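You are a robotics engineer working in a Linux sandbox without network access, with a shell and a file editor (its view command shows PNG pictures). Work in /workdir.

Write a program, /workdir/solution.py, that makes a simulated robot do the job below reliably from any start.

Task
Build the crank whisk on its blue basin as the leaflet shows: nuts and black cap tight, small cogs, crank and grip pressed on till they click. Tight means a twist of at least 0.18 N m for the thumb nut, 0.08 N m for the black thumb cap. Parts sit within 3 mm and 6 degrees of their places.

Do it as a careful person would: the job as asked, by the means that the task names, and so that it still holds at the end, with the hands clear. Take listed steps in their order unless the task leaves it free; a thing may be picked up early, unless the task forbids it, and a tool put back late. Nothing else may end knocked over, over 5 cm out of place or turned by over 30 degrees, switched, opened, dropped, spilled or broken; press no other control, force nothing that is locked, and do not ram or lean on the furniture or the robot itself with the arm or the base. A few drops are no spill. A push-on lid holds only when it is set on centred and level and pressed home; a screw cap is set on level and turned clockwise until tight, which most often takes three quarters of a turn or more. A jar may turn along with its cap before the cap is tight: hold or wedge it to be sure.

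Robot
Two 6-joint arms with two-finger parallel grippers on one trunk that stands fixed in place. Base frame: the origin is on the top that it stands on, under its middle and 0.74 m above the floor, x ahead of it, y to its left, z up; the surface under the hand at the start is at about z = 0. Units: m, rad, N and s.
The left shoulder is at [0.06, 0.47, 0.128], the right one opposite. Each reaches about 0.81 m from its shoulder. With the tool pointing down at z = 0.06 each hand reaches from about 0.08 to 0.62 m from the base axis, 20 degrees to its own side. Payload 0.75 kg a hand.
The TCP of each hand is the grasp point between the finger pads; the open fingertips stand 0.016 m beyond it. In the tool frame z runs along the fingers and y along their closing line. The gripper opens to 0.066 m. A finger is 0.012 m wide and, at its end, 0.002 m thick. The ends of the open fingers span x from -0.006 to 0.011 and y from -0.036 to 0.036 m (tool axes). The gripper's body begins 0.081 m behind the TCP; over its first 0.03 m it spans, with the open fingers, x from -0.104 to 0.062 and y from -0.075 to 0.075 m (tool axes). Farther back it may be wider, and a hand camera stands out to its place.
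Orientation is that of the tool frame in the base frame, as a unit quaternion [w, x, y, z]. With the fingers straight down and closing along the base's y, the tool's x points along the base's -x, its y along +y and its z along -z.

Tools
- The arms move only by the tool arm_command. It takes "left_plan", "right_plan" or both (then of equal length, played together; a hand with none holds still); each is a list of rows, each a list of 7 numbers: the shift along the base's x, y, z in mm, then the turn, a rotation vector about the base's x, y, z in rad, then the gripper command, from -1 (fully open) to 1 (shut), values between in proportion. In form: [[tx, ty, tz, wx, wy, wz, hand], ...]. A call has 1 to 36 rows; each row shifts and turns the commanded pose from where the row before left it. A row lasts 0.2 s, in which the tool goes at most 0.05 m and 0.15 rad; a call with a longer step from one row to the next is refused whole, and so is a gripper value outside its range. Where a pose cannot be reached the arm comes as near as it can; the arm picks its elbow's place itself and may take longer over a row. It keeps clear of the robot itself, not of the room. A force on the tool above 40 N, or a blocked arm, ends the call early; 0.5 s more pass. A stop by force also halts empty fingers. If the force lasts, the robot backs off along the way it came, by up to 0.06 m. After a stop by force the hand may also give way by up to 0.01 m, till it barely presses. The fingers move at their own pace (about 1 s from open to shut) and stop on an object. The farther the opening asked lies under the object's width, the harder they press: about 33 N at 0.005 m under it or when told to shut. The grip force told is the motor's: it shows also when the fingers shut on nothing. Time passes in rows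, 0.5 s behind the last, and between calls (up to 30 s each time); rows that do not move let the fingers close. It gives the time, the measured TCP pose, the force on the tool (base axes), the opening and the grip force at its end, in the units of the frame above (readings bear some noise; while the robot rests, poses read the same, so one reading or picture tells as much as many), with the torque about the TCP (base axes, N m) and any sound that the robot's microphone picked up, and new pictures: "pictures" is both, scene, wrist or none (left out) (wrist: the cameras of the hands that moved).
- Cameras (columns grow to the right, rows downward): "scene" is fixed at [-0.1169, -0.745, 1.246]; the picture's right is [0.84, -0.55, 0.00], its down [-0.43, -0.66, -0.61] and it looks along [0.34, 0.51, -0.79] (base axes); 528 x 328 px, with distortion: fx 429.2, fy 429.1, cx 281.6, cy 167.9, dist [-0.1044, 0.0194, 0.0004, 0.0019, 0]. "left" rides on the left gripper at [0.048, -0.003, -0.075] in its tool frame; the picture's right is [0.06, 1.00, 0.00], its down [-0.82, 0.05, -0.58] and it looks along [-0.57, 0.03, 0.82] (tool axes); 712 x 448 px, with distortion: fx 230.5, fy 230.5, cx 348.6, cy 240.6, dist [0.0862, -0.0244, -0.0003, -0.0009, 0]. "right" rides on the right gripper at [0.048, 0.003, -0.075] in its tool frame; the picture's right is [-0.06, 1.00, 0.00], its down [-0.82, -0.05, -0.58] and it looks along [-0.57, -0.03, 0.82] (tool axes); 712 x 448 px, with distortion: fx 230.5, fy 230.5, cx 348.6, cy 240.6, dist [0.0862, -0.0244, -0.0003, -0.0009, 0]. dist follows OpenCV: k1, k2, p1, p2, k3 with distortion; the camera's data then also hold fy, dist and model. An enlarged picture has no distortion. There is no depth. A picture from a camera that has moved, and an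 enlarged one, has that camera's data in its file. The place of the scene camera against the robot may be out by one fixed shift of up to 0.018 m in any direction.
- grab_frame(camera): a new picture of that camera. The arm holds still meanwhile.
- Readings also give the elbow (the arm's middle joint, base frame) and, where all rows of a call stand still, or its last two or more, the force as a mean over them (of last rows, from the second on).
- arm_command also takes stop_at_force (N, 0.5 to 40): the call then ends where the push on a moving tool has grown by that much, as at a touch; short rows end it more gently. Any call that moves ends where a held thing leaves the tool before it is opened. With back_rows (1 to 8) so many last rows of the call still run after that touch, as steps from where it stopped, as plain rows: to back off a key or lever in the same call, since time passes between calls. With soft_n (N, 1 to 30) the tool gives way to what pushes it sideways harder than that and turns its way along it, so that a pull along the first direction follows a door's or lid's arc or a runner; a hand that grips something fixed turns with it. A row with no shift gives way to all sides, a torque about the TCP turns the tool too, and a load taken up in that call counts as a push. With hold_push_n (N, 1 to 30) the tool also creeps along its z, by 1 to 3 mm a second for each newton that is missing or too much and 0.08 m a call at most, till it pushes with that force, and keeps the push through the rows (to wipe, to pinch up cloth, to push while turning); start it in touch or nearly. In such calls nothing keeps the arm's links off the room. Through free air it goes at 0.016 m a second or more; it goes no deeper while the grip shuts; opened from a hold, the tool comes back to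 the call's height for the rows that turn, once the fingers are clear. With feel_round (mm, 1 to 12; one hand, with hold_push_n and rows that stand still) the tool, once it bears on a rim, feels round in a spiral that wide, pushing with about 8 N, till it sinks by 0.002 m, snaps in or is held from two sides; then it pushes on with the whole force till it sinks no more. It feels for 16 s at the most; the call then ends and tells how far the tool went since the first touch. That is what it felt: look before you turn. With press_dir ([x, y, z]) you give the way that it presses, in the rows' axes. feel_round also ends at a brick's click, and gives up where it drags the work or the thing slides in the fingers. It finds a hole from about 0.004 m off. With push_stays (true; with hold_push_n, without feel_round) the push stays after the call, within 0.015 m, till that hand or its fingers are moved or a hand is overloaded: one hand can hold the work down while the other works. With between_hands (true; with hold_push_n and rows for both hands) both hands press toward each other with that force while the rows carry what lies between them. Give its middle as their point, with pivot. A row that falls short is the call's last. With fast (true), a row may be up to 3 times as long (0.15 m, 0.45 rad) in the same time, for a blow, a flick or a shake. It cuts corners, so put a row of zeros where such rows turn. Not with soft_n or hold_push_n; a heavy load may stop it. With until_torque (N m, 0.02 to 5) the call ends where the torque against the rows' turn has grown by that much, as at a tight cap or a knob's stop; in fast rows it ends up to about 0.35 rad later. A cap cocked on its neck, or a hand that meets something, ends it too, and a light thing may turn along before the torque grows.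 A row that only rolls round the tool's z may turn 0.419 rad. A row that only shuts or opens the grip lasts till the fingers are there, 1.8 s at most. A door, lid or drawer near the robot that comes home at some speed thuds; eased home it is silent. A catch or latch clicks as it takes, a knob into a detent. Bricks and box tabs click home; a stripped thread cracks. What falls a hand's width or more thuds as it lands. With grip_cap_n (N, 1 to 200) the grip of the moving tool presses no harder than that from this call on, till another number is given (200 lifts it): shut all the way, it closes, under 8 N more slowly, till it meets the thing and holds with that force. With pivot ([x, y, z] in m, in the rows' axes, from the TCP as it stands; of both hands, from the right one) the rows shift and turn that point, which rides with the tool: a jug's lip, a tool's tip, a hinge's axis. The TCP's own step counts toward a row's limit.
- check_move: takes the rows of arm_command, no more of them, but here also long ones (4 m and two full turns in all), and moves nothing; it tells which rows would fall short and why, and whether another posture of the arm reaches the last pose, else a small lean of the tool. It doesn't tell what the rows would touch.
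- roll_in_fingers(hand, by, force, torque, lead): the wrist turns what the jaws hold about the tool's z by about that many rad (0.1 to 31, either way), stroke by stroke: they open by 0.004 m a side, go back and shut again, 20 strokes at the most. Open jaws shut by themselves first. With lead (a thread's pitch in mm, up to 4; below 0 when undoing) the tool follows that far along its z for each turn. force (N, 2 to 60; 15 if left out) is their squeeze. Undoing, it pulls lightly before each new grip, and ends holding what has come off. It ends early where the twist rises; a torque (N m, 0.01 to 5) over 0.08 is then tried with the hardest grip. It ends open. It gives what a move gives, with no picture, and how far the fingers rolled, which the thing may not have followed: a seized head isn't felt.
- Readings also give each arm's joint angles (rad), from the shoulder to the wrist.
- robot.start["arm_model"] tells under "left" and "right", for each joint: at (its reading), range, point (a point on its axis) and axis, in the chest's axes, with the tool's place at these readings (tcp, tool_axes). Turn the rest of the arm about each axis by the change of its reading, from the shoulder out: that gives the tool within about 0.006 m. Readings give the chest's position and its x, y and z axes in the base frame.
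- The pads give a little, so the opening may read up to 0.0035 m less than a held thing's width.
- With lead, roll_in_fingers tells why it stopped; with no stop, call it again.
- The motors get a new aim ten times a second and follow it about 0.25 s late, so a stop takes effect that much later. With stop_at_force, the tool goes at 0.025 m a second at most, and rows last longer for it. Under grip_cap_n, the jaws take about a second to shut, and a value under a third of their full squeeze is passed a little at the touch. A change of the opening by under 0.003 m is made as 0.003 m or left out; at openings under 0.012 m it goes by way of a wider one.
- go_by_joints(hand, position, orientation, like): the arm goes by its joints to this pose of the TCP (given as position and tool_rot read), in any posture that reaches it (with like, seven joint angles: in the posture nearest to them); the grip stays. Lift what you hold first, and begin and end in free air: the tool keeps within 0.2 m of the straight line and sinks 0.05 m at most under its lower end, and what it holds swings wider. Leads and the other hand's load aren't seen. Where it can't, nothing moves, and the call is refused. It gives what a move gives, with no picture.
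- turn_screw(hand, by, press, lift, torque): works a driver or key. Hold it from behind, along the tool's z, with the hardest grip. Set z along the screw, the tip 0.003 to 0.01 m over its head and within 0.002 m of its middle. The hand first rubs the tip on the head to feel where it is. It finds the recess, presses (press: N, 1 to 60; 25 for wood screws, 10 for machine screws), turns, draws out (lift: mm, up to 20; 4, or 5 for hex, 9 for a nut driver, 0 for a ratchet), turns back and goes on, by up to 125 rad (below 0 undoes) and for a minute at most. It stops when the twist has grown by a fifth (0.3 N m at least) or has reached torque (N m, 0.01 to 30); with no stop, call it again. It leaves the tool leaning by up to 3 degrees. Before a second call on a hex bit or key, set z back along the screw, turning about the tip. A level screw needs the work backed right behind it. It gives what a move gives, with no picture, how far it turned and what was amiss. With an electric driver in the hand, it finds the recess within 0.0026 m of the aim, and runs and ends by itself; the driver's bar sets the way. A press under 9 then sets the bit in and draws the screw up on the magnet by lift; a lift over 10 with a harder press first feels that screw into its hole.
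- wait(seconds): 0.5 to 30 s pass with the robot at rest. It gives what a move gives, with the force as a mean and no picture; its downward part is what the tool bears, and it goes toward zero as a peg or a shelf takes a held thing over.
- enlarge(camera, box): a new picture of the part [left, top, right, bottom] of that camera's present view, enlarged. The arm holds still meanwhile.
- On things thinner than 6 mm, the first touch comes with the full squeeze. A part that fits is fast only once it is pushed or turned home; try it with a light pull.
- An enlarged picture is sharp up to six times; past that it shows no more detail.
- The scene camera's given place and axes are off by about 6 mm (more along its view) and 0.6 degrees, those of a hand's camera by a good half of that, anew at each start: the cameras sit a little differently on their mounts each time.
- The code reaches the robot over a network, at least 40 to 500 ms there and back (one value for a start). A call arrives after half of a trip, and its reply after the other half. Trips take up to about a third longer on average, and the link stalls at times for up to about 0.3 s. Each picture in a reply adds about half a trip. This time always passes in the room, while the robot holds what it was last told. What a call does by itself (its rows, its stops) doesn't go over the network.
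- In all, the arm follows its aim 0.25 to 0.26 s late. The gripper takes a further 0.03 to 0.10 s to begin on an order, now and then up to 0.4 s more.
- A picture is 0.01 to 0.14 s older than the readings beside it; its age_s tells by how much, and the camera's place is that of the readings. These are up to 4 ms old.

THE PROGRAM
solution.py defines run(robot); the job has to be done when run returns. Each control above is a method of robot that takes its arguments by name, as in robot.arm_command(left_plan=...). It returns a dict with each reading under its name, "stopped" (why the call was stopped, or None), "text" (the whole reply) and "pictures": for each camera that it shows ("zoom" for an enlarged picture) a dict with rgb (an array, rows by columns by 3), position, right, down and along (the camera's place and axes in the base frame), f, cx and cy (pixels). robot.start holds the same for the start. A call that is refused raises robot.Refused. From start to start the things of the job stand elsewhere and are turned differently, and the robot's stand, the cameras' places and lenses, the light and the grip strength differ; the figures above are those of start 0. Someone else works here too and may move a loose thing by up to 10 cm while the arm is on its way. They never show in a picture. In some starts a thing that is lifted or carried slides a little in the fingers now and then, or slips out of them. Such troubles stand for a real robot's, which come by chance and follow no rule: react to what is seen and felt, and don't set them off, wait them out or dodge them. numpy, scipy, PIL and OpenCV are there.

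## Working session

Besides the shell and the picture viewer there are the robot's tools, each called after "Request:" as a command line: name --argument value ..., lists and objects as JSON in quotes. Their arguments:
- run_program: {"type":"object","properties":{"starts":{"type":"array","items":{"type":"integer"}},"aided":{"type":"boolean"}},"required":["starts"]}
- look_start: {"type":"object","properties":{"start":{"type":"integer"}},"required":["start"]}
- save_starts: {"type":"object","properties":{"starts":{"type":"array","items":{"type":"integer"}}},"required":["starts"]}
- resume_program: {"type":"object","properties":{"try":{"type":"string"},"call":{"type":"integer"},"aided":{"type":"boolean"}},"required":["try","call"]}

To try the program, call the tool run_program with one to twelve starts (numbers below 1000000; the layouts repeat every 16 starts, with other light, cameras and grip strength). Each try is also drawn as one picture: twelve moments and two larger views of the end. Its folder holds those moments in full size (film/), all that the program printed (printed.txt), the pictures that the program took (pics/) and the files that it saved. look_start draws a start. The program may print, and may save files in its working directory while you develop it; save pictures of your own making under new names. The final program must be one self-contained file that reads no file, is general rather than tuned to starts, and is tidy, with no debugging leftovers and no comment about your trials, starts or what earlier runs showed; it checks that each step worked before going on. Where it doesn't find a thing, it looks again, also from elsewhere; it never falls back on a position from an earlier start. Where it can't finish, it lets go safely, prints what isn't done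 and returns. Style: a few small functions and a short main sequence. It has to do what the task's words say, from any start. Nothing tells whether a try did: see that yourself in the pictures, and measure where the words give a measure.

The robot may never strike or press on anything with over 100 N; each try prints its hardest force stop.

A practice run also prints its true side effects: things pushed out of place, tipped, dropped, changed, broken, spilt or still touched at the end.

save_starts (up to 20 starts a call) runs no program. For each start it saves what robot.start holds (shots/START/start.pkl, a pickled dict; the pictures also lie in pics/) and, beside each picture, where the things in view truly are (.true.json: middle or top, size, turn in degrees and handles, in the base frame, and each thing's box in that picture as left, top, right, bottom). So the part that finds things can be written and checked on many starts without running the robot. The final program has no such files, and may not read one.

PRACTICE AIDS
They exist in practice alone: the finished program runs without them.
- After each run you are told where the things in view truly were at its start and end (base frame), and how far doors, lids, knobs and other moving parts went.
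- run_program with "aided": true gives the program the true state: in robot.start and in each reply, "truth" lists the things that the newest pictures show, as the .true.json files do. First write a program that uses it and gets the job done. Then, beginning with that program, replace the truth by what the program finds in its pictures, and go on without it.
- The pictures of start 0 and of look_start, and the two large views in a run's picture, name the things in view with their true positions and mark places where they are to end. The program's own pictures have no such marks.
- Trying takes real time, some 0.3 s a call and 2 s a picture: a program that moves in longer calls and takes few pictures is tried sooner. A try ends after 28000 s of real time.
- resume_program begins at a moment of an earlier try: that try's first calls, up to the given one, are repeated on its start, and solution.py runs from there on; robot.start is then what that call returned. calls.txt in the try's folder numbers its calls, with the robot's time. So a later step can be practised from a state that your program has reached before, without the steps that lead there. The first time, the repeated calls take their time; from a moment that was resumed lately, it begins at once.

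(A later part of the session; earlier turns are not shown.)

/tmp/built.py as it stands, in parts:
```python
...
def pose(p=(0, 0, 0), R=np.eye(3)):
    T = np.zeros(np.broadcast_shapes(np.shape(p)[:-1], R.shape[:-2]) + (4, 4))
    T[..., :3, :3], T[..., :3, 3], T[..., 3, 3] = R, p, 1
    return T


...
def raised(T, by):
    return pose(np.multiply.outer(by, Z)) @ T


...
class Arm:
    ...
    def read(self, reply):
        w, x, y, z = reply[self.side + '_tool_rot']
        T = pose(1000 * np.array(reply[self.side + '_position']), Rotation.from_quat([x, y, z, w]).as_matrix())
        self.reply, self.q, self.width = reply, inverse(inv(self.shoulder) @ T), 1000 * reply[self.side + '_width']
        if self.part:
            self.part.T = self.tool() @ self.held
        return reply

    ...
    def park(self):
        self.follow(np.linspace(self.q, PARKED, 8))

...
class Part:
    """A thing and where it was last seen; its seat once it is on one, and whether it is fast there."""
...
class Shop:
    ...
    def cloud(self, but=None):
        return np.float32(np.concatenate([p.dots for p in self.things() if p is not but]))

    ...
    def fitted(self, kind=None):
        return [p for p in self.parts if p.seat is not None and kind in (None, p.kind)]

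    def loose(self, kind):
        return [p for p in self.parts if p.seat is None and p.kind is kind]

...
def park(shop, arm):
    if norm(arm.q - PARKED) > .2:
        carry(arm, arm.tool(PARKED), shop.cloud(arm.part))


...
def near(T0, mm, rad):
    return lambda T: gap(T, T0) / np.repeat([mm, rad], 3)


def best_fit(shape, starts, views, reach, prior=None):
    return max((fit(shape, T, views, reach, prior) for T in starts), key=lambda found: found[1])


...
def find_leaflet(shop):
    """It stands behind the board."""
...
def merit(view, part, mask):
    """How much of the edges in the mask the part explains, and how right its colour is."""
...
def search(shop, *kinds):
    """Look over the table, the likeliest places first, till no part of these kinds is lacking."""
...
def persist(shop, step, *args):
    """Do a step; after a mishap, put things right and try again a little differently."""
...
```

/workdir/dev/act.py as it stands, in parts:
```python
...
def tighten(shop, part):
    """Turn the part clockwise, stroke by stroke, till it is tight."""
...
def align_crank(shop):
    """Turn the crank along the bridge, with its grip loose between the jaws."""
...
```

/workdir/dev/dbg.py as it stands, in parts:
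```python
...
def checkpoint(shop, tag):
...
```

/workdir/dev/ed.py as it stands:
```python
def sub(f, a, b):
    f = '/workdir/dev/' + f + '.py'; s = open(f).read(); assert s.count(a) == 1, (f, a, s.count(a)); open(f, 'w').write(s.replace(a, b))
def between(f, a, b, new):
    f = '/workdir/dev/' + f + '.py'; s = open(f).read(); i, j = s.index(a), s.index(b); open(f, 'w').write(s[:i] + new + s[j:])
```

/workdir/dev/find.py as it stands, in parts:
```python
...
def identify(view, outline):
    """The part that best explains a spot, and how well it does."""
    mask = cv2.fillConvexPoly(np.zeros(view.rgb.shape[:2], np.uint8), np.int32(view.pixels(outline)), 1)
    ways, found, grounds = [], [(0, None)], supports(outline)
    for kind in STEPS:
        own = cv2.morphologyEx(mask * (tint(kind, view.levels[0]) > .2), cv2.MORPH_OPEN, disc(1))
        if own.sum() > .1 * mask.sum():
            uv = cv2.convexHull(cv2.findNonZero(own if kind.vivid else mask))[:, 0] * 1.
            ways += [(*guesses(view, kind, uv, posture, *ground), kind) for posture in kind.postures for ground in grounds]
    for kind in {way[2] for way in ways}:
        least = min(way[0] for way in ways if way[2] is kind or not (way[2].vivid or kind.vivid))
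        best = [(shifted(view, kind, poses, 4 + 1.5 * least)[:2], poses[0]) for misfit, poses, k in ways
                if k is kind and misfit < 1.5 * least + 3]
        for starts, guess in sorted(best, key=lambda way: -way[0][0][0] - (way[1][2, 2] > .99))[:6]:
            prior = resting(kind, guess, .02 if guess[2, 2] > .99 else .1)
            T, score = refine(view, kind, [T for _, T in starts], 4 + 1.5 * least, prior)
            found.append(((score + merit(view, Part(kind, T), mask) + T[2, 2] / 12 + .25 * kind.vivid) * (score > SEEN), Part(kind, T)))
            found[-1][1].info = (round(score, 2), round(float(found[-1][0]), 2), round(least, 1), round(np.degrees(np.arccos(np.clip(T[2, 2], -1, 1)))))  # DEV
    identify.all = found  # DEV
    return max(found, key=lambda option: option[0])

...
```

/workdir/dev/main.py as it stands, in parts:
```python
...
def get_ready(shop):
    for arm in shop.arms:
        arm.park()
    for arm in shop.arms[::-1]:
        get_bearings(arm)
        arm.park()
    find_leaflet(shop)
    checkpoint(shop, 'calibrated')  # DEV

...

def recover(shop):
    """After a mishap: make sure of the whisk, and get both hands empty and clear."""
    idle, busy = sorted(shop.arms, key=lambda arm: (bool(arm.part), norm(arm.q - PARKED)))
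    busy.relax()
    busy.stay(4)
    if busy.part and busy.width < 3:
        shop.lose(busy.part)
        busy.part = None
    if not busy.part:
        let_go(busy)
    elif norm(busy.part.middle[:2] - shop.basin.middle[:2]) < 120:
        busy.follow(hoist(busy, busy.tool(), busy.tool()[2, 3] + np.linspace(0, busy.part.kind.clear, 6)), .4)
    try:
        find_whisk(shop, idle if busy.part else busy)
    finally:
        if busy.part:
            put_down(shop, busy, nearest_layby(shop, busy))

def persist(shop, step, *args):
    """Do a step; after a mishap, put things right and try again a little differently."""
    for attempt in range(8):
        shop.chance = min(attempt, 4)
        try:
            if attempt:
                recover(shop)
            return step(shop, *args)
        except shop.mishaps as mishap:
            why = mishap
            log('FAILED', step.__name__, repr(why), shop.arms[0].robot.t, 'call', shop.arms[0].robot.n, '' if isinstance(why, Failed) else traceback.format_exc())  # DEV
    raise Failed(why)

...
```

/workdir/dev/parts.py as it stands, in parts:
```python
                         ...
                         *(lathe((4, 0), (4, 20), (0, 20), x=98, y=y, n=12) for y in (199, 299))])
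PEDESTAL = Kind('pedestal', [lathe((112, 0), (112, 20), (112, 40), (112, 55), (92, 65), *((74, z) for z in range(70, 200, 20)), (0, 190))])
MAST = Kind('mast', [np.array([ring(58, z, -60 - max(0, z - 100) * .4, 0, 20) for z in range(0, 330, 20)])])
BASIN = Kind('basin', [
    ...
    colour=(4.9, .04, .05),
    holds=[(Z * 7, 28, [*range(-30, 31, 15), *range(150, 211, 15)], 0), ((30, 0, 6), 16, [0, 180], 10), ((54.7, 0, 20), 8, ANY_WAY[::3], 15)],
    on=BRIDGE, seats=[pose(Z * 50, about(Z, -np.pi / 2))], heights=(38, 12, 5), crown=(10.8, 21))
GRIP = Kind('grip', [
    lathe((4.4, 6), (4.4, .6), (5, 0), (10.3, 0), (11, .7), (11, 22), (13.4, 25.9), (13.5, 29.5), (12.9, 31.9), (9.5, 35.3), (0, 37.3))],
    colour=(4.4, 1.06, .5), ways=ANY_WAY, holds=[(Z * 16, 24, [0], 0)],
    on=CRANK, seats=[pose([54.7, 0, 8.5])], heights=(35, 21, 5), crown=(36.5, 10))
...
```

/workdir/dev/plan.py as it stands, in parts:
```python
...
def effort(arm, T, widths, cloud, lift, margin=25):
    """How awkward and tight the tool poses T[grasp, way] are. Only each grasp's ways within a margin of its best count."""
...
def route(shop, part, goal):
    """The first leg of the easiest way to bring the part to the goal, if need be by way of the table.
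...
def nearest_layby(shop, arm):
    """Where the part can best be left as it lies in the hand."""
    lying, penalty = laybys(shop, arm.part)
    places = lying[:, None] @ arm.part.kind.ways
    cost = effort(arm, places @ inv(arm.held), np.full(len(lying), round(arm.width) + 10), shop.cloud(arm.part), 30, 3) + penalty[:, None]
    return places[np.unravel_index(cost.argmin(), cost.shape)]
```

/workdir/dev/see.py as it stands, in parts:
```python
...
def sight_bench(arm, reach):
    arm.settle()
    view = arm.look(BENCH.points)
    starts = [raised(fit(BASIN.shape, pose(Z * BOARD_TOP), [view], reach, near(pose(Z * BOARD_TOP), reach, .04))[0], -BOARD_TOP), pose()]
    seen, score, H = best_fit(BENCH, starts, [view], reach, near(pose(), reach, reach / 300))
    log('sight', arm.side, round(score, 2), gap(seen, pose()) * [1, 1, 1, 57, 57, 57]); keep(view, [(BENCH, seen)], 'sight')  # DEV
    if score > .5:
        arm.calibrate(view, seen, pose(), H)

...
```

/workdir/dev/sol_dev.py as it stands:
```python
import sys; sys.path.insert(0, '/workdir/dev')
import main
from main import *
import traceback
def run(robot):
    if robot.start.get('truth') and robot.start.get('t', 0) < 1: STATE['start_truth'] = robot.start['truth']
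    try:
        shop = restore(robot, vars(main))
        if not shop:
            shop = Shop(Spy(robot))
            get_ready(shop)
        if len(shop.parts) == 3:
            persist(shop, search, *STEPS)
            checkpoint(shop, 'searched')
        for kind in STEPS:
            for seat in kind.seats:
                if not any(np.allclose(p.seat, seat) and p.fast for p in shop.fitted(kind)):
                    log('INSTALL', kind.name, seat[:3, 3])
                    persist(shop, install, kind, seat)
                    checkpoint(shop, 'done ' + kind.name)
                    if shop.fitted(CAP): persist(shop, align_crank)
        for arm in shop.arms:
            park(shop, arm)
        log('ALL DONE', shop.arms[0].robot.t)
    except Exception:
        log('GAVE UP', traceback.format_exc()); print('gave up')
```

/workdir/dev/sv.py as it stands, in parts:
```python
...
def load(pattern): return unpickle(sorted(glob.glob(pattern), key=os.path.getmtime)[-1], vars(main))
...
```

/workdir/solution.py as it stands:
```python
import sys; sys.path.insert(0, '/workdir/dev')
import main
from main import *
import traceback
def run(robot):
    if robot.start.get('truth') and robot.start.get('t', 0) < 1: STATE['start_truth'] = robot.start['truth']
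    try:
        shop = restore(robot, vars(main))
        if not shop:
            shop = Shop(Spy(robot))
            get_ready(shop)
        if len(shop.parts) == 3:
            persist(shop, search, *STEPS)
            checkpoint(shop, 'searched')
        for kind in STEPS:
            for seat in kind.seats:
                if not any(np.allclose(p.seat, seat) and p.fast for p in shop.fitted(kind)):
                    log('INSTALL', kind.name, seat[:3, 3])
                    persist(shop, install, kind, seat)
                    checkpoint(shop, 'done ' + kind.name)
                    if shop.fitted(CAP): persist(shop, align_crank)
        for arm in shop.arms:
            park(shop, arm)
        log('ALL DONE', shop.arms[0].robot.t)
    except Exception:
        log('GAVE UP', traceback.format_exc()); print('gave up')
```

```bash
cd /workdir; cat > /tmp/e.py <<'E'
from ed import *
sub('main', '''        arm.park()
    find_leaflet(shop)
    checkpoint(shop, 'calibrated')  # DEV
''', '''        arm.park()
    persist(shop, find_leaflet)
    checkpoint(shop, 'calibrated')  # DEV
''')
sub('main', '''def recover(shop):''', '''def go_over(shop, kind):
    """Put right what the work on a part of this kind may have disturbed: the other nut, or the way the crank stands."""
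    if kind is NUT and len(shop.fitted(NUT)) == 2:
        tighten(shop, max(shop.fitted(NUT), key=lambda nut: nut.seat[1, 3]))
    if shop.fitted(CAP):
        align_crank(shop)

def recover(shop):''')
sub('main', '''            if shop.fitted(CAP):
                persist(shop, align_crank)
''', '''            persist(shop, go_over, kind)
''')
sub('main', '''            why = mishap
''', '''            why = mishap
            print(f'Mishap: {why}.')
''')
sub('sol_dev', "if shop.fitted(CAP): persist(shop, align_crank)", "persist(shop, go_over, kind)")
E
dev/py /tmp/e.py; cat dev/build.py; python dev/build.py; wc solution.py; grep -n "log(\|keep(\|DEV\|checkpoint\|truth\|print(" solution.py; head -22 solution.py; awk 'length>135' solution.py | wc -l; python - <<'E'
import ast,re,builtins
s=open('/workdir/solution.py').read(); t=ast.parse(s)
names=[n.name for n in ast.walk(t) if isinstance(n,(ast.FunctionDef,ast.ClassDef))]+[x.id for n in t.body if isinstance(n,ast.Assign) for x in ast.walk(n) if isinstance(x,ast.Name) and isinstance(x.ctx,ast.Store)]
print('unused:',[n for n in names if len(re.findall(r'\b'+n+r'\b',s))<2 and not n.startswith('__')])
stored={x.id for x in ast.walk(t) if isinstance(x,ast.Name) and isinstance(x.ctx,ast.Store)}|set(names)|{a.arg for a in ast.walk(t) if isinstance(a,ast.arg)}|{(a.asname or a.name) for a in ast.walk(t) if isinstance(a,ast.alias)}|{h.name for h in ast.walk(t) if isinstance(h,ast.ExceptHandler)}
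print('undefined:',{x.id for x in ast.walk(t) if isinstance(x,ast.Name) and x.id not in stored and not hasattr(builtins,x.id)})
for f in ast.walk(t):
    if isinstance(f,ast.FunctionDef):
        st={x.id for x in ast.walk(f) if isinstance(x,ast.Name) and isinstance(x.ctx,ast.Store)}|{a.arg for a in f.args.args}; ld={x.id for x in ast.walk(f) if isinstance(x,ast.Name) and isinstance(x.ctx,ast.Load)}
        if st-ld-{'_','self'}: print(f.name, st-ld-{'_'})
E
```

```text
"""python dev/build.py [out]: the self-contained program from the dev modules."""
import re, sys
text = ''
for name in 'core arm parts move see work find plan act main'.split():
    text += ''.join(l for l in open(f'/workdir/dev/{name}.py') if not l.rstrip().endswith('# DEV')) + '\n'
text = re.sub(r'\n{3,}', '\n\n', text)
text = re.sub(r'\n\n(?=(def |class |@|# -----))', '\n\n\n', text)
text = re.sub(r'(?m)^(    [^\n]*\n)\n(?=[A-Z_]+(, [A-Z_]+)* = )', r'\1\n\n', text)
open(sys.argv[1] if sys.argv[1:] else '/workdir/solution.py', 'w').write(text.rstrip() + '\n')
 1650 10531 78620 solution.py
190:        log = np.log(rgb.astype(np.float32) + 12)
1624:            print(f'Mishap: {why}.')
1644:        print('The whisk is built.')
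1646:        print(f'Stopped: {why}. Not done:', ', '.join(kind.name for kind, _ in todo) or 'the last check')
"""Lengths are in mm."""
from contextlib import suppress
from functools import lru_cache

import cv2
import numpy as np
from numpy.linalg import inv, norm
from scipy.sparse.csgraph import dijkstra
from scipy.spatial import ConvexHull, cKDTree
from scipy.spatial.transform import Rotation

X, Y, Z = np.eye(3)
cv2.setNumThreads(1)


class Failed(Exception):
    """A step that did not work."""


# ---------------------------------------------------------------- poses


6
unused: []
undefined: set()
```

```bash
cd /workdir; cat > /tmp/e.py <<'E'
from ed import *
sub('core', '"""Lengths are in mm."""', '''"""Builds the crank whisk on its basin. The job's sequence is run(), at the end. Lengths are in mm.

Each thing is a wire model that is fitted to the edges in the hand cameras' pictures. The arms learn from such fits
how their readings are off, search the table, and then look at each part before, while and after they fit it.
"""''')
E
dev/py /tmp/e.py; python dev/build.py; python - <<'E'
import ast,collections
t=ast.parse(open('/workdir/solution.py').read())
names=[n.name for n in t.body if isinstance(n,(ast.FunctionDef,ast.ClassDef))]+[x.id for n in t.body if isinstance(n,ast.Assign) for tg in n.targets for x in ast.walk(tg) if isinstance(x,ast.Name)]
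print([k for k,v in collections.Counter(names).items() if v>1])
E
awk 'length>135' solution.py | cut -c1-60; tail -82 solution.py | head -3; /usr/bin/env python -c "
import resource,sys; sys.path.insert(0,'/workdir'); import solution; print(resource.getrusage(0).ru_maxrss/1000)"; rm -rf __pycache__; cat /tmp/t27.py | head -20; free -m | head -2
```

```text
[]
PEDESTAL = Kind('pedestal', [lathe((112, 0), (112, 20), (112
    holds=[(Z * 7, 28, [*range(-30, 31, 15), *range(150, 211
    lathe((4.4, 6), (4.4, .6), (5, 0), (10.3, 0), (11, .7), 
    starts = [raised(fit(BASIN.shape, pose(Z * BOARD_TOP), [
            found.append(((score + merit(view, Part(kind, T)
    cost = effort(arm, places @ inv(arm.held), np.full(len(l

def get_ready(shop):
    for arm in shop.arms:
98.5
from sv import *
import time
def plan(shop,kind,seat):
    goal=shop.place(kind,seat); legs=[]
    for leg in range(5):
        (cost,arm,G,width,place,direct),part=min(((route(shop,p,goal),p) for p in shop.loose(kind)),key=lambda r:r[0][0])
        lean=lambda T:round(np.degrees(np.arccos(np.clip(-T[2,2],-1,1))))
        legs.append(f"{arm.side[0]}{cost:.0f} w{width:.0f} so{standoff(arm.joints(part.T@G)):.0f}({lean(part.T@G)}>{lean(place@G)}"+(")" if direct else f" t{180-lean(place)}@{place[0,3]:.0f},{place[1,3]:.0f})"))
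        part.T=place
        if direct or cost>1e3: break
    part.T,part.seat,part.fast=goal,seat,True
    return legs
for st in sys.argv[1:]:
    d=rundir(st) if st!='78' else '/workdir/runs/035_start78'
    f=[re.search(r'call (\d+)',l)[1] for l in open(d+'/log.txt') if 'CK searched' in l][0]
    shop=load(d+f'/ck/*_{f}.pkl'); line=[]
    for kind in STEPS:
        for seat in kind.seats:
            if not shop.loose(kind): line.append('NO '+kind.name); continue
            legs=plan(shop,kind,seat)
               total        used        free      shared  buff/cache   available
Mem:            3984         409        3079          13         769        3574
```

```bash
cd /workdir; cat > /tmp/e.py <<'E'
from ed import *
sub('parts', "(112, 55), (92, 65), *((74, z)", "(112, 55), (92, 65),\n                                   *((74, z)")
sub('parts', "*range(150, 211, 15)], 0), ((30, 0, 6), 16, [0, 180], 10), ((54.7", "*range(150, 211, 15)], 0), ((30, 0, 6), 16, [0, 180], 10),\n           ((54.7")
sub('parts', "(13.4, 25.9), (13.5, 29.5), (12.9, 31.9)", "(13.4, 25.9), (13.5, 29.5),\n          (12.9, 31.9)")
sub('see', '''    starts = [raised(fit(BASIN.shape, pose(Z * BOARD_TOP), [view], reach, near(pose(Z * BOARD_TOP), reach, .04))[0], -BOARD_TOP), pose()]
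    seen, score, H = best_fit(BENCH, starts, [view]''', '''    basin = fit(BASIN.shape, pose(Z * BOARD_TOP), [view], reach, near(pose(Z * BOARD_TOP), reach, .04))[0]
    seen, score, H = best_fit(BENCH, [raised(basin, -BOARD_TOP), pose()], [view]''')
sub('find', '''            found.append(((score + merit(view, Part(kind, T), mask) + T[2, 2] / 12 + .25 * kind.vivid) * (score > SEEN), Part(kind, T)))
''', '''            total = score + merit(view, Part(kind, T), mask) + T[2, 2] / 12 + .25 * kind.vivid
            found.append((total * (score > SEEN), Part(kind, T)))
''')
sub('plan', '''    cost = effort(arm, places @ inv(arm.held), np.full(len(lying), round(arm.width) + 10), shop.cloud(arm.part), 30, 3) + penalty[:, None]
''', '''    widths = np.full(len(lying), round(arm.width) + 10)
    cost = effort(arm, places @ inv(arm.held), widths, shop.cloud(arm.part), 30, 3) + penalty[:, None]
''')
E
dev/py /tmp/e.py; python dev/build.py; dev/py /tmp/t27.py 89 108 2>&1 | cut -c1-700; cat > /tmp/t34.py <<'E'
from sv import *
d='/workdir/runs/038_start96'
n=re.search(r'CK searched call (\d+)',open(d+'/log.txt').read())[1]
shop=load(d+f'/ck/*_{n}.pkl')
for kind in STEPS:
    for seat in kind.seats:
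        goal=shop.place(kind,seat); part=shop.loose(kind)[0]
        c,arm,G,w,place,direct=route(shop,part,goal)
        arm.part,arm.held,arm.width=part,inv(G),w-1.5
        e=effort(arm,(place@inv(arm.held))[None,None],np.round([arm.width]),shop.cloud(part),kind.narrow)
        print(kind.name,direct,round(c,1),e.round(1),bool(e>1e3),nearest_layby(shop,arm)[:3,3].round(), end=' | '); arm.part=None
        part.T,part.seat,part.fast=goal,seat,True
E
dev/py /tmp/t34.py
```

```text
89 guard r13 w30 so202(7>8) | guard r1 w30 so261(1>0)
108 nut r14 w28 so258(19>75) | guard r2 w30 so162(2>0) | guard r2 w30 so240(0>0)
beater True 1.1 [[0.3]] False [100. 400.  12.] | beater True 0.4 [[0.]] False [100. 120.  12.] | bridge True 1.2 [[0.3]] False [-260.  220.    0.] | thumb nut True 2.1 [[0.]] False [120. 440.  12.] | thumb nut True 4.1 [[1.4]] False [-200.  100.    0.] | small cog True 2.2 [[0.8]] False [-200.  100.    0.] | small cog True 2.4 [[0.8]] False [-260. -120.    0.] | drive cog True 1.0 [[0.6]] False [-200.  100.    0.] | housing True 1.3 [[0.4]] False [  80. -400.   12.] | crank True 6.5 [[4.3]] False [ -61. -272.   12.] | grip True 7.2 [[0.9]] False [-200.  100.    0.] | thumb cap True 5.1 [[0.7]] False [120. 440.  12.] | guard True 18.1 [[4.2]] False [-154.  160.   12.] | guard True 1.4 [[0.2]] False [  67. -253.   12.] | 
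```

```bash
cd /workdir && python dev/build.py | tail -5 && wc -l solution.py && head -40 solution.py && python -c "import ast;ast.parse(open('solution.py').read())" && ls runs | tail -12
```

```text
1659 solution.py
"""Builds the crank whisk on its basin. The job's sequence is run(), at the end. Lengths are in mm.

Each thing is a wire model that is fitted to the edges in the hand cameras' pictures. The arms learn from such fits
how their readings are off, search the table, and then look at each part before, while and after they fit it.
"""
from contextlib import suppress
from functools import lru_cache

import cv2
import numpy as np
from numpy.linalg import inv, norm
from scipy.sparse.csgraph import dijkstra
from scipy.spatial import ConvexHull, cKDTree
from scipy.spatial.transform import Rotation

X, Y, Z = np.eye(3)
cv2.setNumThreads(1)


class Failed(Exception):
    """A step that did not work."""


# ---------------------------------------------------------------- poses


def unit(v):
    return v / np.maximum(norm(v, axis=-1, keepdims=True), 1e-12)


def turn(rotvec):
    v = np.array(rotvec, float)
    return Rotation.from_rotvec(v.reshape(-1, 3)).as_matrix().reshape(v.shape + (3,))


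def about(axis, angle):
    return turn(np.multiply.outer(angle, axis))


def pose(p=(0, 0, 0), R=np.eye(3)):
037_start88
037_start89
037_start94
037_start95
038_start102
038_start106
038_start108
038_start88
038_start89
038_start95
038_start96
038_start99
```

Request:
run_program --starts '[200,201,202,203,204,205,206,207,208,209]' --aided false

```text
start 200: the program ran to its end; ended at 2484 s after 1600 calls; force stops 0; side effects: none; picture: runs/039_start200/film.png
truly, at the start (base frame, m): eared whisking basin middle [0.345, 0.0, 0.072], turned -90.0 degrees; whisk bridge middle [0.335, 0.3, 0.061], turned -90.0 degrees; wire beater middle [0.493, 0.021, 0.068], turned 142.0 degrees; wire beater middle [0.445, 0.377, 0.068], turned -23.0 degrees; splash guard middle [0.464, -0.265, 0.027], turned 80.0 degrees; splash guard middle [0.367, -0.225, 0.027], turned -90.0 degrees; drive cog middle [0.293, -0.158, 0.038], turned -9.0 degrees; cog housing middle [0.462, -0.474, 0.024], turned -85.0 degrees; small cog middle [0.154, -0.219, 0.013], turned 90.0 degrees; thumb nut middle [0.183, 0.371, 0.02], turned -151.0 degrees; small cog middle [0.207, -0.263, 0.022], turned 162.0 degrees; thumb nut middle [0.216, 0.232, 0.02], turned -136.0 degrees; crank arm middle [0.372, -0.413, 0.027], turned -140.0 degrees; black thumb cap middle [0.185, 0.286, 0.021], turned -109.0 degrees; crank grip middle [0.291, -0.433, 0.024], turned -57.0 degrees; whisk board middle [0.345, 0.0, 0.016], turned -90.0 degrees
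truly, at the end (base frame, m): eared whisking basin middle [0.344, 0.0, 0.072], turned -88.0 degrees; whisk bridge middle [0.343, -0.001, 0.144], turned -88.0 degrees; wire beater middle [0.343, 0.034, 0.08], turned 135.0 degrees; wire beater middle [0.345, -0.034, 0.08], turned -72.0 degrees; splash guard middle [0.399, 0.002, 0.115], turned -88.0 degrees; splash guard middle [0.29, 0.001, 0.115], turned 92.0 degrees; drive cog middle [0.343, -0.001, 0.143], turned -38.0 degrees; cog housing middle [0.343, 0.0, 0.131], turned 92.0 degrees; thumb nut middle [0.346, -0.097, 0.125], turned -34.0 degrees; thumb nut middle [0.341, 0.097, 0.125], turned 152.0 degrees; crank arm middle [0.344, -0.027, 0.172], turned -87.0 degrees; black thumb cap middle [0.343, -0.001, 0.179], turned 47.0 degrees; crank grip middle [0.346, -0.057, 0.185], turned -64.0 degrees; whisk leaflet middle [0.625, -0.321, 0.133], turned -91.0 degrees
Mishap: the bridge does not go on.
The whisk is built.

start 201: the program ran to its end; ended at 1749 s after 1326 calls; force stops 0; side effects: none; picture: runs/039_start201/film.png
truly, at the start (base frame, m): eared whisking basin middle [0.347, -0.013, 0.072], turned -90.0 degrees; whisk bridge middle [0.336, 0.286, 0.061], turned -90.0 degrees; wire beater middle [0.48, 0.149, 0.068], turned -43.0 degrees; wire beater middle [0.478, 0.277, 0.068], turned 150.0 degrees; splash guard middle [0.459, -0.238, 0.027], turned -90.0 degrees; splash guard middle [0.375, -0.283, 0.027], turned 101.0 degrees; drive cog middle [0.279, -0.332, 0.038], turned -63.0 degrees; cog housing middle [0.333, -0.445, 0.026], turned 154.0 degrees; small cog middle [0.234, -0.044, 0.022], turned 178.0 degrees; thumb nut middle [0.167, -0.035, 0.013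], turned 88.0 degrees; small cog middle [0.483, -0.396, 0.022], turned -121.0 degrees; thumb nut middle [0.233, 0.408, 0.02], turned -180.0 degrees; crank arm middle [0.21, -0.239, 0.027], turned 79.0 degrees; black thumb cap middle [0.187, 0.272, 0.021], turned -81.0 degrees; crank grip middle [0.231, -0.157, 0.024], turned -105.0 degrees; whisk board middle [0.347, -0.013, 0.016], turned -90.0 degrees
truly, at the end (base frame, m): eared whisking basin middle [0.347, -0.011, 0.072], turned -87.0 degrees; whisk bridge middle [0.347, -0.01, 0.144], turned 93.0 degrees; wire beater middle [0.348, -0.045, 0.08], turned -71.0 degrees; wire beater middle [0.345, 0.023, 0.08], turned 123.0 degrees; splash guard middle [0.291, -0.013, 0.115], turned 93.0 degrees; splash guard middle [0.4, -0.007, 0.115], turned -87.0 degrees; drive cog middle [0.346, -0.01, 0.143], turned -142.0 degrees; cog housing middle [0.348, -0.009, 0.131], turned 93.0 degrees; small cog middle [0.345, 0.023, 0.128], turned 34.0 degrees; thumb nut middle [0.352, -0.107, 0.125], turned -79.0 degrees; small cog middle [0.348, -0.045, 0.128], turned -111.0 degrees; thumb nut middle [0.341, 0.086, 0.125], turned -116.0 degrees; crank arm middle [0.347, -0.036, 0.172], turned -89.0 degrees; black thumb cap middle [0.347, -0.01, 0.179], turned -159.0 degrees; crank grip middle [0.348, -0.066, 0.185], turned -63.0 degrees
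The whisk is built.

start 202: the program ran to its end; ended at 1996 s after 1298 calls; force stops 5, the hardest at 40 N; side effects: none; picture: runs/039_start202/film.png
truly, at the start (base frame, m): eared whisking basin middle [0.345, 0.0, 0.072], turned -90.0 degrees; whisk bridge middle [0.335, 0.3, 0.061], turned -90.0 degrees; wire beater middle [0.488, 0.139, 0.068], turned -26.0 degrees; wire beater middle [0.601, 0.282, 0.022], turned 70.0 degrees; splash guard middle [0.457, -0.225, 0.027], turned -90.0 degrees; splash guard middle [0.367, -0.225, 0.027], turned -90.0 degrees; drive cog middle [0.197, -0.171, 0.038], turned -103.0 degrees; cog housing middle [0.253, -0.241, 0.026], turned -173.0 degrees; small cog middle [0.431, -0.349, 0.022], turned -38.0 degrees; thumb nut middle [0.202, 0.286, 0.02], turned 52.0 degrees; small cog middle [0.22, -0.356, 0.022], turned -128.0 degrees; thumb nut middle [0.189, 0.032, 0.02], turned 76.0 degrees; crank arm middle [0.407, -0.447, 0.027], turned 11.0 degrees; black thumb cap middle [0.234, 0.397, 0.021], turned -172.0 degrees; crank grip middle [0.315, -0.375, 0.024], turned -173.0 degrees; whisk board middle [0.345, 0.0, 0.016], turned -90.0 degrees
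truly, at the end (base frame, m): eared whisking basin middle [0.347, -0.001, 0.072], turned -90.0 degrees; whisk bridge middle [0.347, -0.001, 0.144], turned -90.0 degrees; wire beater middle [0.347, -0.035, 0.08], turned -47.0 degrees; wire beater middle [0.347, 0.033, 0.08], turned 135.0 degrees; splash guard middle [0.458, -0.225, 0.027], turned -90.0 degrees; splash guard middle [0.368, -0.225, 0.027], turned -90.0 degrees; drive cog middle [0.347, 0.0, 0.143], turned -157.0 degrees; cog housing middle [0.347, -0.001, 0.131], turned 90.0 degrees; small cog middle [0.347, 0.033, 0.128], turned -161.0 degrees; thumb nut middle [0.346, -0.098, 0.125], turned 174.0 degrees; small cog middle [0.347, -0.035, 0.128], turned 162.0 degrees; thumb nut middle [0.347, 0.096, 0.125], turned 26.0 degrees; crank arm middle [0.346, -0.025, 0.172], turned -91.0 degrees; black thumb cap middle [0.234, 0.397, 0.021], turned -172.0 degrees; crank grip middle [0.315, -0.375, 0.024], turned -173.0 degrees
Mishap: the crank is not where it was.
Mishap: the crank does not click home.
Mishap: the crank does not click home.
Mishap: the crank does not click home.
Mishap: the crank does not click home.
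Mishap: the crank does not click home.
Mishap: the crank does not click home.
Mishap: the crank does not click home.
Stopped: the crank does not click home. Not done: crank, grip, thumb cap, guard, guard

start 203: the program ran to its end; ended at 1869 s after 1315 calls; force stops 0; side effects: none; picture: runs/039_start203/film.png
truly, at the start (base frame, m): eared whisking basin middle [0.345, 0.0, 0.072], turned -90.0 degrees; whisk bridge middle [0.335, 0.3, 0.061], turned -90.0 degrees; wire beater middle [0.508, 0.133, 0.068], turned 120.0 degrees; wire beater middle [0.419, 0.278, 0.068], turned -122.0 degrees; splash guard middle [0.457, -0.225, 0.027], turned -90.0 degrees; splash guard middle [0.367, -0.225, 0.027], turned -90.0 degrees; drive cog middle [0.239, -0.16, 0.038], turned 132.0 degrees; cog housing middle [0.303, -0.39, 0.026], turned 68.0 degrees; small cog middle [0.239, -0.015, 0.022], turned -180.0 degrees; thumb nut middle [0.223, 0.077, 0.02], turned 79.0 degrees; small cog middle [0.191, -0.024, 0.022], turned 15.0 degrees; thumb nut middle [0.193, 0.188, 0.02], turned 57.0 degrees; crank arm middle [0.183, -0.24, 0.027], turned -97.0 degrees; black thumb cap middle [0.314, 0.158, 0.021], turned -67.0 degrees; crank grip middle [0.396, -0.415, 0.025], turned 21.0 degrees; whisk board middle [0.345, 0.0, 0.016], turned -90.0 degrees
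truly, at the end (base frame, m): eared whisking basin middle [0.345, -0.001, 0.072], turned -89.0 degrees; whisk bridge middle [0.345, -0.001, 0.144], turned -89.0 degrees; wire beater middle [0.346, -0.034, 0.08], turned 109.0 degrees; wire beater middle [0.345, 0.034, 0.08], turned -149.0 degrees; splash guard middle [0.4, 0.001, 0.115], turned -89.0 degrees; splash guard middle [0.291, 0.001, 0.115], turned 90.0 degrees; drive cog middle [0.345, -0.001, 0.143], turned 85.0 degrees; cog housing middle [0.345, 0.0, 0.131], turned -89.0 degrees; small cog middle [0.345, 0.034, 0.128], turned 116.0 degrees; thumb nut middle [0.344, 0.096, 0.125], turned 30.0 degrees; thumb nut middle [0.346, -0.098, 0.125], turned -124.0 degrees; crank arm middle [0.345, -0.026, 0.172], turned -89.0 degrees; black thumb cap middle [0.345, -0.001, 0.179], turned -29.0 degrees; crank grip middle [0.345, -0.056, 0.185], turned -59.0 degrees
Mishap: the small cog is not where it was.
The whisk is built.

start 204: the program ran to its end; ended at 1544 s after 1255 calls; force stops 0; side effects: none; picture: runs/039_start204/film.png
truly, at the start (base frame, m): eared whisking basin middle [0.345, -0.05, 0.072], turned -90.0 degrees; whisk bridge middle [0.335, 0.25, 0.061], turned -90.0 degrees; wire beater middle [0.44, 0.15, 0.068], turned -90.0 degrees; wire beater middle [0.26, 0.144, 0.068], turned -97.0 degrees; splash guard middle [0.457, -0.275, 0.027], turned -90.0 degrees; splash guard middle [0.367, -0.275, 0.027], turned -90.0 degrees; drive cog middle [0.301, -0.352, 0.038], turned -5.0 degrees; cog housing middle [0.311, -0.497, 0.026], turned 158.0 degrees; small cog middle [0.217, -0.093, 0.022], turned -50.0 degrees; small cog middle [0.218, -0.292, 0.022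], turned -55.0 degrees; thumb nut middle [0.452, 0.263, 0.02], turned -16.0 degrees; crank arm middle [0.322, -0.408, 0.027], turned -177.0 degrees; black thumb cap middle [0.256, 0.356, 0.021], turned 65.0 degrees; crank grip middle [0.169, -0.206, 0.019], turned 167.0 degrees; whisk leaflet middle [0.63, -0.336, 0.133], turned -89.0 degrees; whisk board middle [0.345, -0.05, 0.016], turned -90.0 degrees
truly, at the end (base frame, m): eared whisking basin middle [0.345, -0.049, 0.072], turned -90.0 degrees; whisk bridge middle [0.346, -0.048, 0.144], turned 90.0 degrees; wire beater middle [0.345, -0.015, 0.08], turned -118.0 degrees; wire beater middle [0.345, -0.083, 0.08], turned -94.0 degrees; splash guard middle [0.291, -0.05, 0.115], turned 91.0 degrees; splash guard middle [0.4, -0.048, 0.115], turned -90.0 degrees; drive cog middle [0.346, -0.048, 0.143], turned -37.0 degrees; cog housing middle [0.346, -0.049, 0.131], turned 90.0 degrees; thumb nut middle [0.346, -0.146, 0.125], turned -107.0 degrees; thumb nut middle [0.345, 0.048, 0.125], turned -29.0 degrees; crank arm middle [0.347, -0.074, 0.172], turned -88.0 degrees; black thumb cap middle [0.346, -0.048, 0.179], turned 108.0 degrees; crank grip middle [0.348, -0.105, 0.185], turned -134.0 degrees; whisk leaflet middle [0.63, -0.336, 0.133], turned -89.0 degrees
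The whisk is built.

start 205: the program ran to its end; ended at 1615 s after 1277 calls; force stops 0; side effects: none; picture: runs/039_start205/film.png
truly, at the start (base frame, m): eared whisking basin middle [0.345, -0.05, 0.072], turned -90.0 degrees; whisk bridge middle [0.335, 0.25, 0.061], turned -90.0 degrees; wire beater middle [0.48, 0.033, 0.068], turned -112.0 degrees; wire beater middle [0.458, 0.205, 0.068], turned -79.0 degrees; splash guard middle [0.457, -0.275, 0.027], turned -90.0 degrees; splash guard middle [0.367, -0.275, 0.027], turned -90.0 degrees; drive cog middle [0.199, -0.289, 0.038], turned -93.0 degrees; cog housing middle [0.448, -0.402, 0.026], turned 169.0 degrees; small cog middle [0.254, -0.524, 0.01], turned 171.0 degrees; thumb nut middle [0.196, 0.151, 0.02], turned 33.0 degrees; small cog middle [0.184, -0.1, 0.022], turned -22.0 degrees; thumb nut middle [0.202, 0.242, 0.02], turned -172.0 degrees; crank arm middle [0.347, -0.488, 0.027], turned 6.0 degrees; black thumb cap middle [0.216, -0.05, 0.021], turned -88.0 degrees; crank grip middle [0.516, -0.562, 0.012], turned -96.0 degrees; whisk board middle [0.345, -0.05, 0.016], turned -90.0 degrees
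truly, at the end (base frame, m): eared whisking basin middle [0.345, -0.052, 0.072], turned -91.0 degrees; whisk bridge middle [0.345, -0.053, 0.144], turned 89.0 degrees; wire beater middle [0.344, -0.086, 0.08], turned -117.0 degrees; wire beater middle [0.345, -0.018, 0.08], turned -106.0 degrees; splash guard middle [0.289, -0.052, 0.115], turned 89.0 degrees; splash guard middle [0.4, -0.051, 0.115], turned -90.0 degrees; drive cog middle [0.345, -0.053, 0.143], turned 156.0 degrees; cog housing middle [0.345, -0.053, 0.131], turned -91.0 degrees; thumb nut middle [0.346, 0.045, 0.125], turned 15.0 degrees; small cog middle [0.345, -0.018, 0.128], turned -139.0 degrees; thumb nut middle [0.343, -0.149, 0.125], turned -36.0 degrees; crank arm middle [0.345, -0.079, 0.172], turned -91.0 degrees; black thumb cap middle [0.345, -0.053, 0.179], turned 70.0 degrees; crank grip middle [0.344, -0.109, 0.185], turned 52.0 degrees; whisk leaflet middle [0.629, -0.324, 0.133], turned -89.0 degrees
The whisk is built.

start 206: the program ran to its end; ended at 2320 s after 1398 calls; force stops 0; side effects: none; picture: runs/039_start206/film.png
truly, at the start (base frame, m): eared whisking basin middle [0.344, -0.004, 0.072], turned -90.0 degrees; whisk bridge middle [0.333, 0.296, 0.061], turned -90.0 degrees; wire beater middle [0.611, 0.027, 0.022], turned 92.0 degrees; wire beater middle [0.422, 0.273, 0.068], turned 87.0 degrees; splash guard middle [0.456, -0.229, 0.027], turned -90.0 degrees; splash guard middle [0.366, -0.229, 0.027], turned -90.0 degrees; drive cog middle [0.183, -0.098, 0.038], turned 104.0 degrees; cog housing middle [0.444, -0.417, 0.026], turned -76.0 degrees; small cog middle [0.151, 0.149, 0.012], turned -73.0 degrees; thumb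 nut middle [0.163, 0.337, 0.013], turned 77.0 degrees; small cog middle [0.216, -0.482, 0.013], turned 0.0 degrees; thumb nut middle [0.186, 0.213, 0.02], turned -126.0 degrees; crank arm middle [0.218, -0.341, 0.027], turned -137.0 degrees; black thumb cap middle [0.265, 0.137, 0.021], turned 172.0 degrees; crank grip middle [0.339, -0.362, 0.024], turned 142.0 degrees; whisk board middle [0.344, -0.004, 0.016], turned -90.0 degrees
truly, at the end (base frame, m): eared whisking basin middle [0.345, -0.004, 0.072], turned -91.0 degrees; whisk bridge middle [0.345, -0.005, 0.144], turned -92.0 degrees; wire beater middle [0.346, 0.03, 0.08], turned 134.0 degrees; wire beater middle [0.344, -0.038, 0.08], turned 60.0 degrees; splash guard middle [0.401, -0.005, 0.115], turned -91.0 degrees; splash guard middle [0.29, -0.001, 0.115], turned 88.0 degrees; drive cog middle [0.345, -0.005, 0.143], turned 95.0 degrees; cog housing middle [0.345, -0.004, 0.131], turned 88.0 degrees; thumb nut middle [0.343, -0.101, 0.125], turned -127.0 degrees; thumb nut middle [0.347, 0.093, 0.125], turned -131.0 degrees; crank arm middle [0.345, -0.03, 0.172], turned -91.0 degrees; black thumb cap middle [0.345, -0.005, 0.179], turned 64.0 degrees; crank grip middle [0.344, -0.061, 0.185], turned -100.0 degrees
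Mishap: the crank is not where it was.
The whisk is built.

start 207: the program ran to its end; ended at 1809 s after 1371 calls; force stops 1, the hardest at 40 N; side effects: none; picture: runs/039_start207/film.png
truly, at the start (base frame, m): eared whisking basin middle [0.34, -0.004, 0.072], turned -91.0 degrees; whisk bridge middle [0.334, 0.297, 0.061], turned -91.0 degrees; wire beater middle [0.5, 0.142, 0.068], turned -58.0 degrees; wire beater middle [0.468, 0.267, 0.068], turned 88.0 degrees; splash guard middle [0.45, -0.23, 0.027], turned -91.0 degrees; splash guard middle [0.36, -0.229, 0.027], turned -91.0 degrees; drive cog middle [0.28, -0.353, 0.038], turned -134.0 degrees; cog housing middle [0.418, -0.378, 0.026], turned 34.0 degrees; small cog middle [0.184, -0.249, 0.022], turned 179.0 degrees; thumb nut middle [0.429, 0.361, 0.02], turned 44.0 degrees; small cog middle [0.164, -0.081, 0.016], turned -50.0 degrees; thumb nut middle [0.198, 0.08, 0.02], turned 173.0 degrees; crank arm middle [0.282, -0.185, 0.027], turned -52.0 degrees; black thumb cap middle [0.247, 0.409, 0.021], turned -49.0 degrees; crank grip middle [0.382, -0.54, 0.012], turned 118.0 degrees; whisk board middle [0.34, -0.004, 0.016], turned -91.0 degrees
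truly, at the end (base frame, m): eared whisking basin middle [0.343, -0.005, 0.072], turned -92.0 degrees; whisk bridge middle [0.342, -0.005, 0.144], turned -92.0 degrees; wire beater middle [0.344, 0.029, 0.08], turned -94.0 degrees; wire beater middle [0.342, -0.038, 0.08], turned 57.0 degrees; splash guard middle [0.396, -0.006, 0.115], turned -92.0 degrees; splash guard middle [0.289, -0.001, 0.115], turned 87.0 degrees; drive cog middle [0.342, -0.005, 0.143], turned 129.0 degrees; cog housing middle [0.342, -0.004, 0.131], turned 87.0 degrees; thumb nut middle [0.339, -0.101, 0.125], turned 158.0 degrees; thumb nut middle [0.347, 0.092, 0.125], turned 125.0 degrees; crank arm middle [0.342, -0.031, 0.172], turned -91.0 degrees; black thumb cap middle [0.342, -0.005, 0.179], turned 43.0 degrees; crank grip middle [0.341, -0.061, 0.185], turned -109.0 degrees
The whisk is built.

start 208: the program ran to its end; ended at 2088 s after 1400 calls; force stops 0; side effects: none; picture: runs/039_start208/film.png
truly, at the start (base frame, m): eared whisking basin middle [0.345, 0.0, 0.072], turned -90.0 degrees; whisk bridge middle [0.335, 0.3, 0.061], turned -90.0 degrees; wire beater middle [0.504, 0.146, 0.068], turned 80.0 degrees; wire beater middle [0.473, 0.341, 0.068], turned 51.0 degrees; splash guard middle [0.457, -0.225, 0.027], turned -90.0 degrees; splash guard middle [0.198, -0.125, 0.027], turned -83.0 degrees; drive cog middle [0.384, -0.298, 0.038], turned -108.0 degrees; cog housing middle [0.459, -0.434, 0.026], turned 110.0 degrees; small cog middle [0.204, -0.021, 0.022], turned -89.0 degrees; thumb nut middle [0.267, 0.169, 0.02], turned -70.0 degrees; small cog middle [0.47, -0.334, 0.022], turned 143.0 degrees; thumb nut middle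 [0.215, 0.165, 0.02], turned -175.0 degrees; crank arm middle [0.223, -0.302, 0.027], turned 152.0 degrees; black thumb cap middle [0.236, 0.236, 0.021], turned -98.0 degrees; crank grip middle [0.309, -0.412, 0.025], turned 77.0 degrees; whisk board middle [0.345, 0.0, 0.016], turned -90.0 degrees
truly, at the end (base frame, m): eared whisking basin middle [0.348, -0.002, 0.072], turned -90.0 degrees; whisk bridge middle [0.349, -0.002, 0.144], turned -90.0 degrees; wire beater middle [0.348, -0.036, 0.08], turned 60.0 degrees; wire beater middle [0.348, 0.032, 0.08], turned -2.0 degrees; splash guard middle [0.295, 0.0, 0.115], turned 89.0 degrees; splash guard middle [0.403, -0.004, 0.115], turned -91.0 degrees; drive cog middle [0.348, -0.002, 0.143], turned -48.0 degrees; cog housing middle [0.349, -0.002, 0.131], turned 90.0 degrees; small cog middle [0.348, 0.032, 0.128], turned 118.0 degrees; thumb nut middle [0.347, -0.099, 0.125], turned -71.0 degrees; small cog middle [0.348, -0.036, 0.128], turned 126.0 degrees; thumb nut middle [0.349, 0.095, 0.125], turned 142.0 degrees; crank arm middle [0.349, -0.028, 0.172], turned -88.0 degrees; black thumb cap middle [0.349, -0.002, 0.179], turned 75.0 degrees; crank grip middle [0.35, -0.058, 0.185], turned -87.0 degrees
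Mishap: the whisk is not where it was.
Mishap: the whisk is not where it was.
The whisk is built.

start 209: the program ran to its end; ended at 2263 s after 1586 calls; force stops 2, the hardest at 40 N; side effects: none; picture: runs/039_start209/film.png
truly, at the start (base frame, m): eared whisking basin middle [0.345, 0.0, 0.072], turned -90.0 degrees; whisk bridge middle [0.335, 0.3, 0.061], turned -90.0 degrees; wire beater middle [0.48, 0.186, 0.068], turned 29.0 degrees; wire beater middle [0.422, 0.367, 0.068], turned 119.0 degrees; splash guard middle [0.457, -0.225, 0.027], turned -90.0 degrees; splash guard middle [0.367, -0.225, 0.027], turned -90.0 degrees; drive cog middle [0.221, -0.24, 0.038], turned 47.0 degrees; cog housing middle [0.455, -0.39, 0.026], turned -90.0 degrees; small cog middle [0.168, 0.069, 0.016], turned 101.0 degrees; thumb nut middle [0.409, 0.164, 0.02], turned -129.0 degrees; small cog middle [0.2, 0.02, 0.022], turned -44.0 degrees; thumb nut middle [0.214, 0.146, 0.02], turned 127.0 degrees; crank arm middle [0.281, -0.349, 0.027], turned -164.0 degrees; black thumb cap middle [0.25, 0.423, 0.021], turned -78.0 degrees; crank grip middle [0.29, -0.425, 0.024], turned -16.0 degrees; whisk board middle [0.345, 0.0, 0.016], turned -90.0 degrees
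truly, at the end (base frame, m): eared whisking basin middle [0.345, -0.003, 0.072], turned -93.0 degrees; whisk bridge middle [0.344, -0.003, 0.144], turned -93.0 degrees; wire beater middle [0.346, 0.031, 0.08], turned -4.0 degrees; wire beater middle [0.343, -0.037, 0.08], turned 72.0 degrees; splash guard middle [0.399, -0.006, 0.115], turned -93.0 degrees; splash guard middle [0.291, 0.001, 0.115], turned 87.0 degrees; drive cog middle [0.344, -0.002, 0.143], turned -30.0 degrees; cog housing middle [0.345, -0.003, 0.131], turned -94.0 degrees; thumb nut middle [0.34, -0.1, 0.125], turned -84.0 degrees; thumb nut middle [0.35, 0.093, 0.125], turned 78.0 degrees; crank arm middle [0.343, -0.028, 0.172], turned -91.0 degrees; black thumb cap middle [0.344, -0.003, 0.179], turned -3.0 degrees; crank grip middle [0.342, -0.059, 0.185], turned -61.0 degrees; whisk leaflet middle [0.627, -0.316, 0.133], turned -91.0 degrees
Mishap: the grip does not click home.
Mishap: the grip does not click home.
Mishap: the guard is not where it was.
Mishap: no way is clear.
The whisk is built.
```

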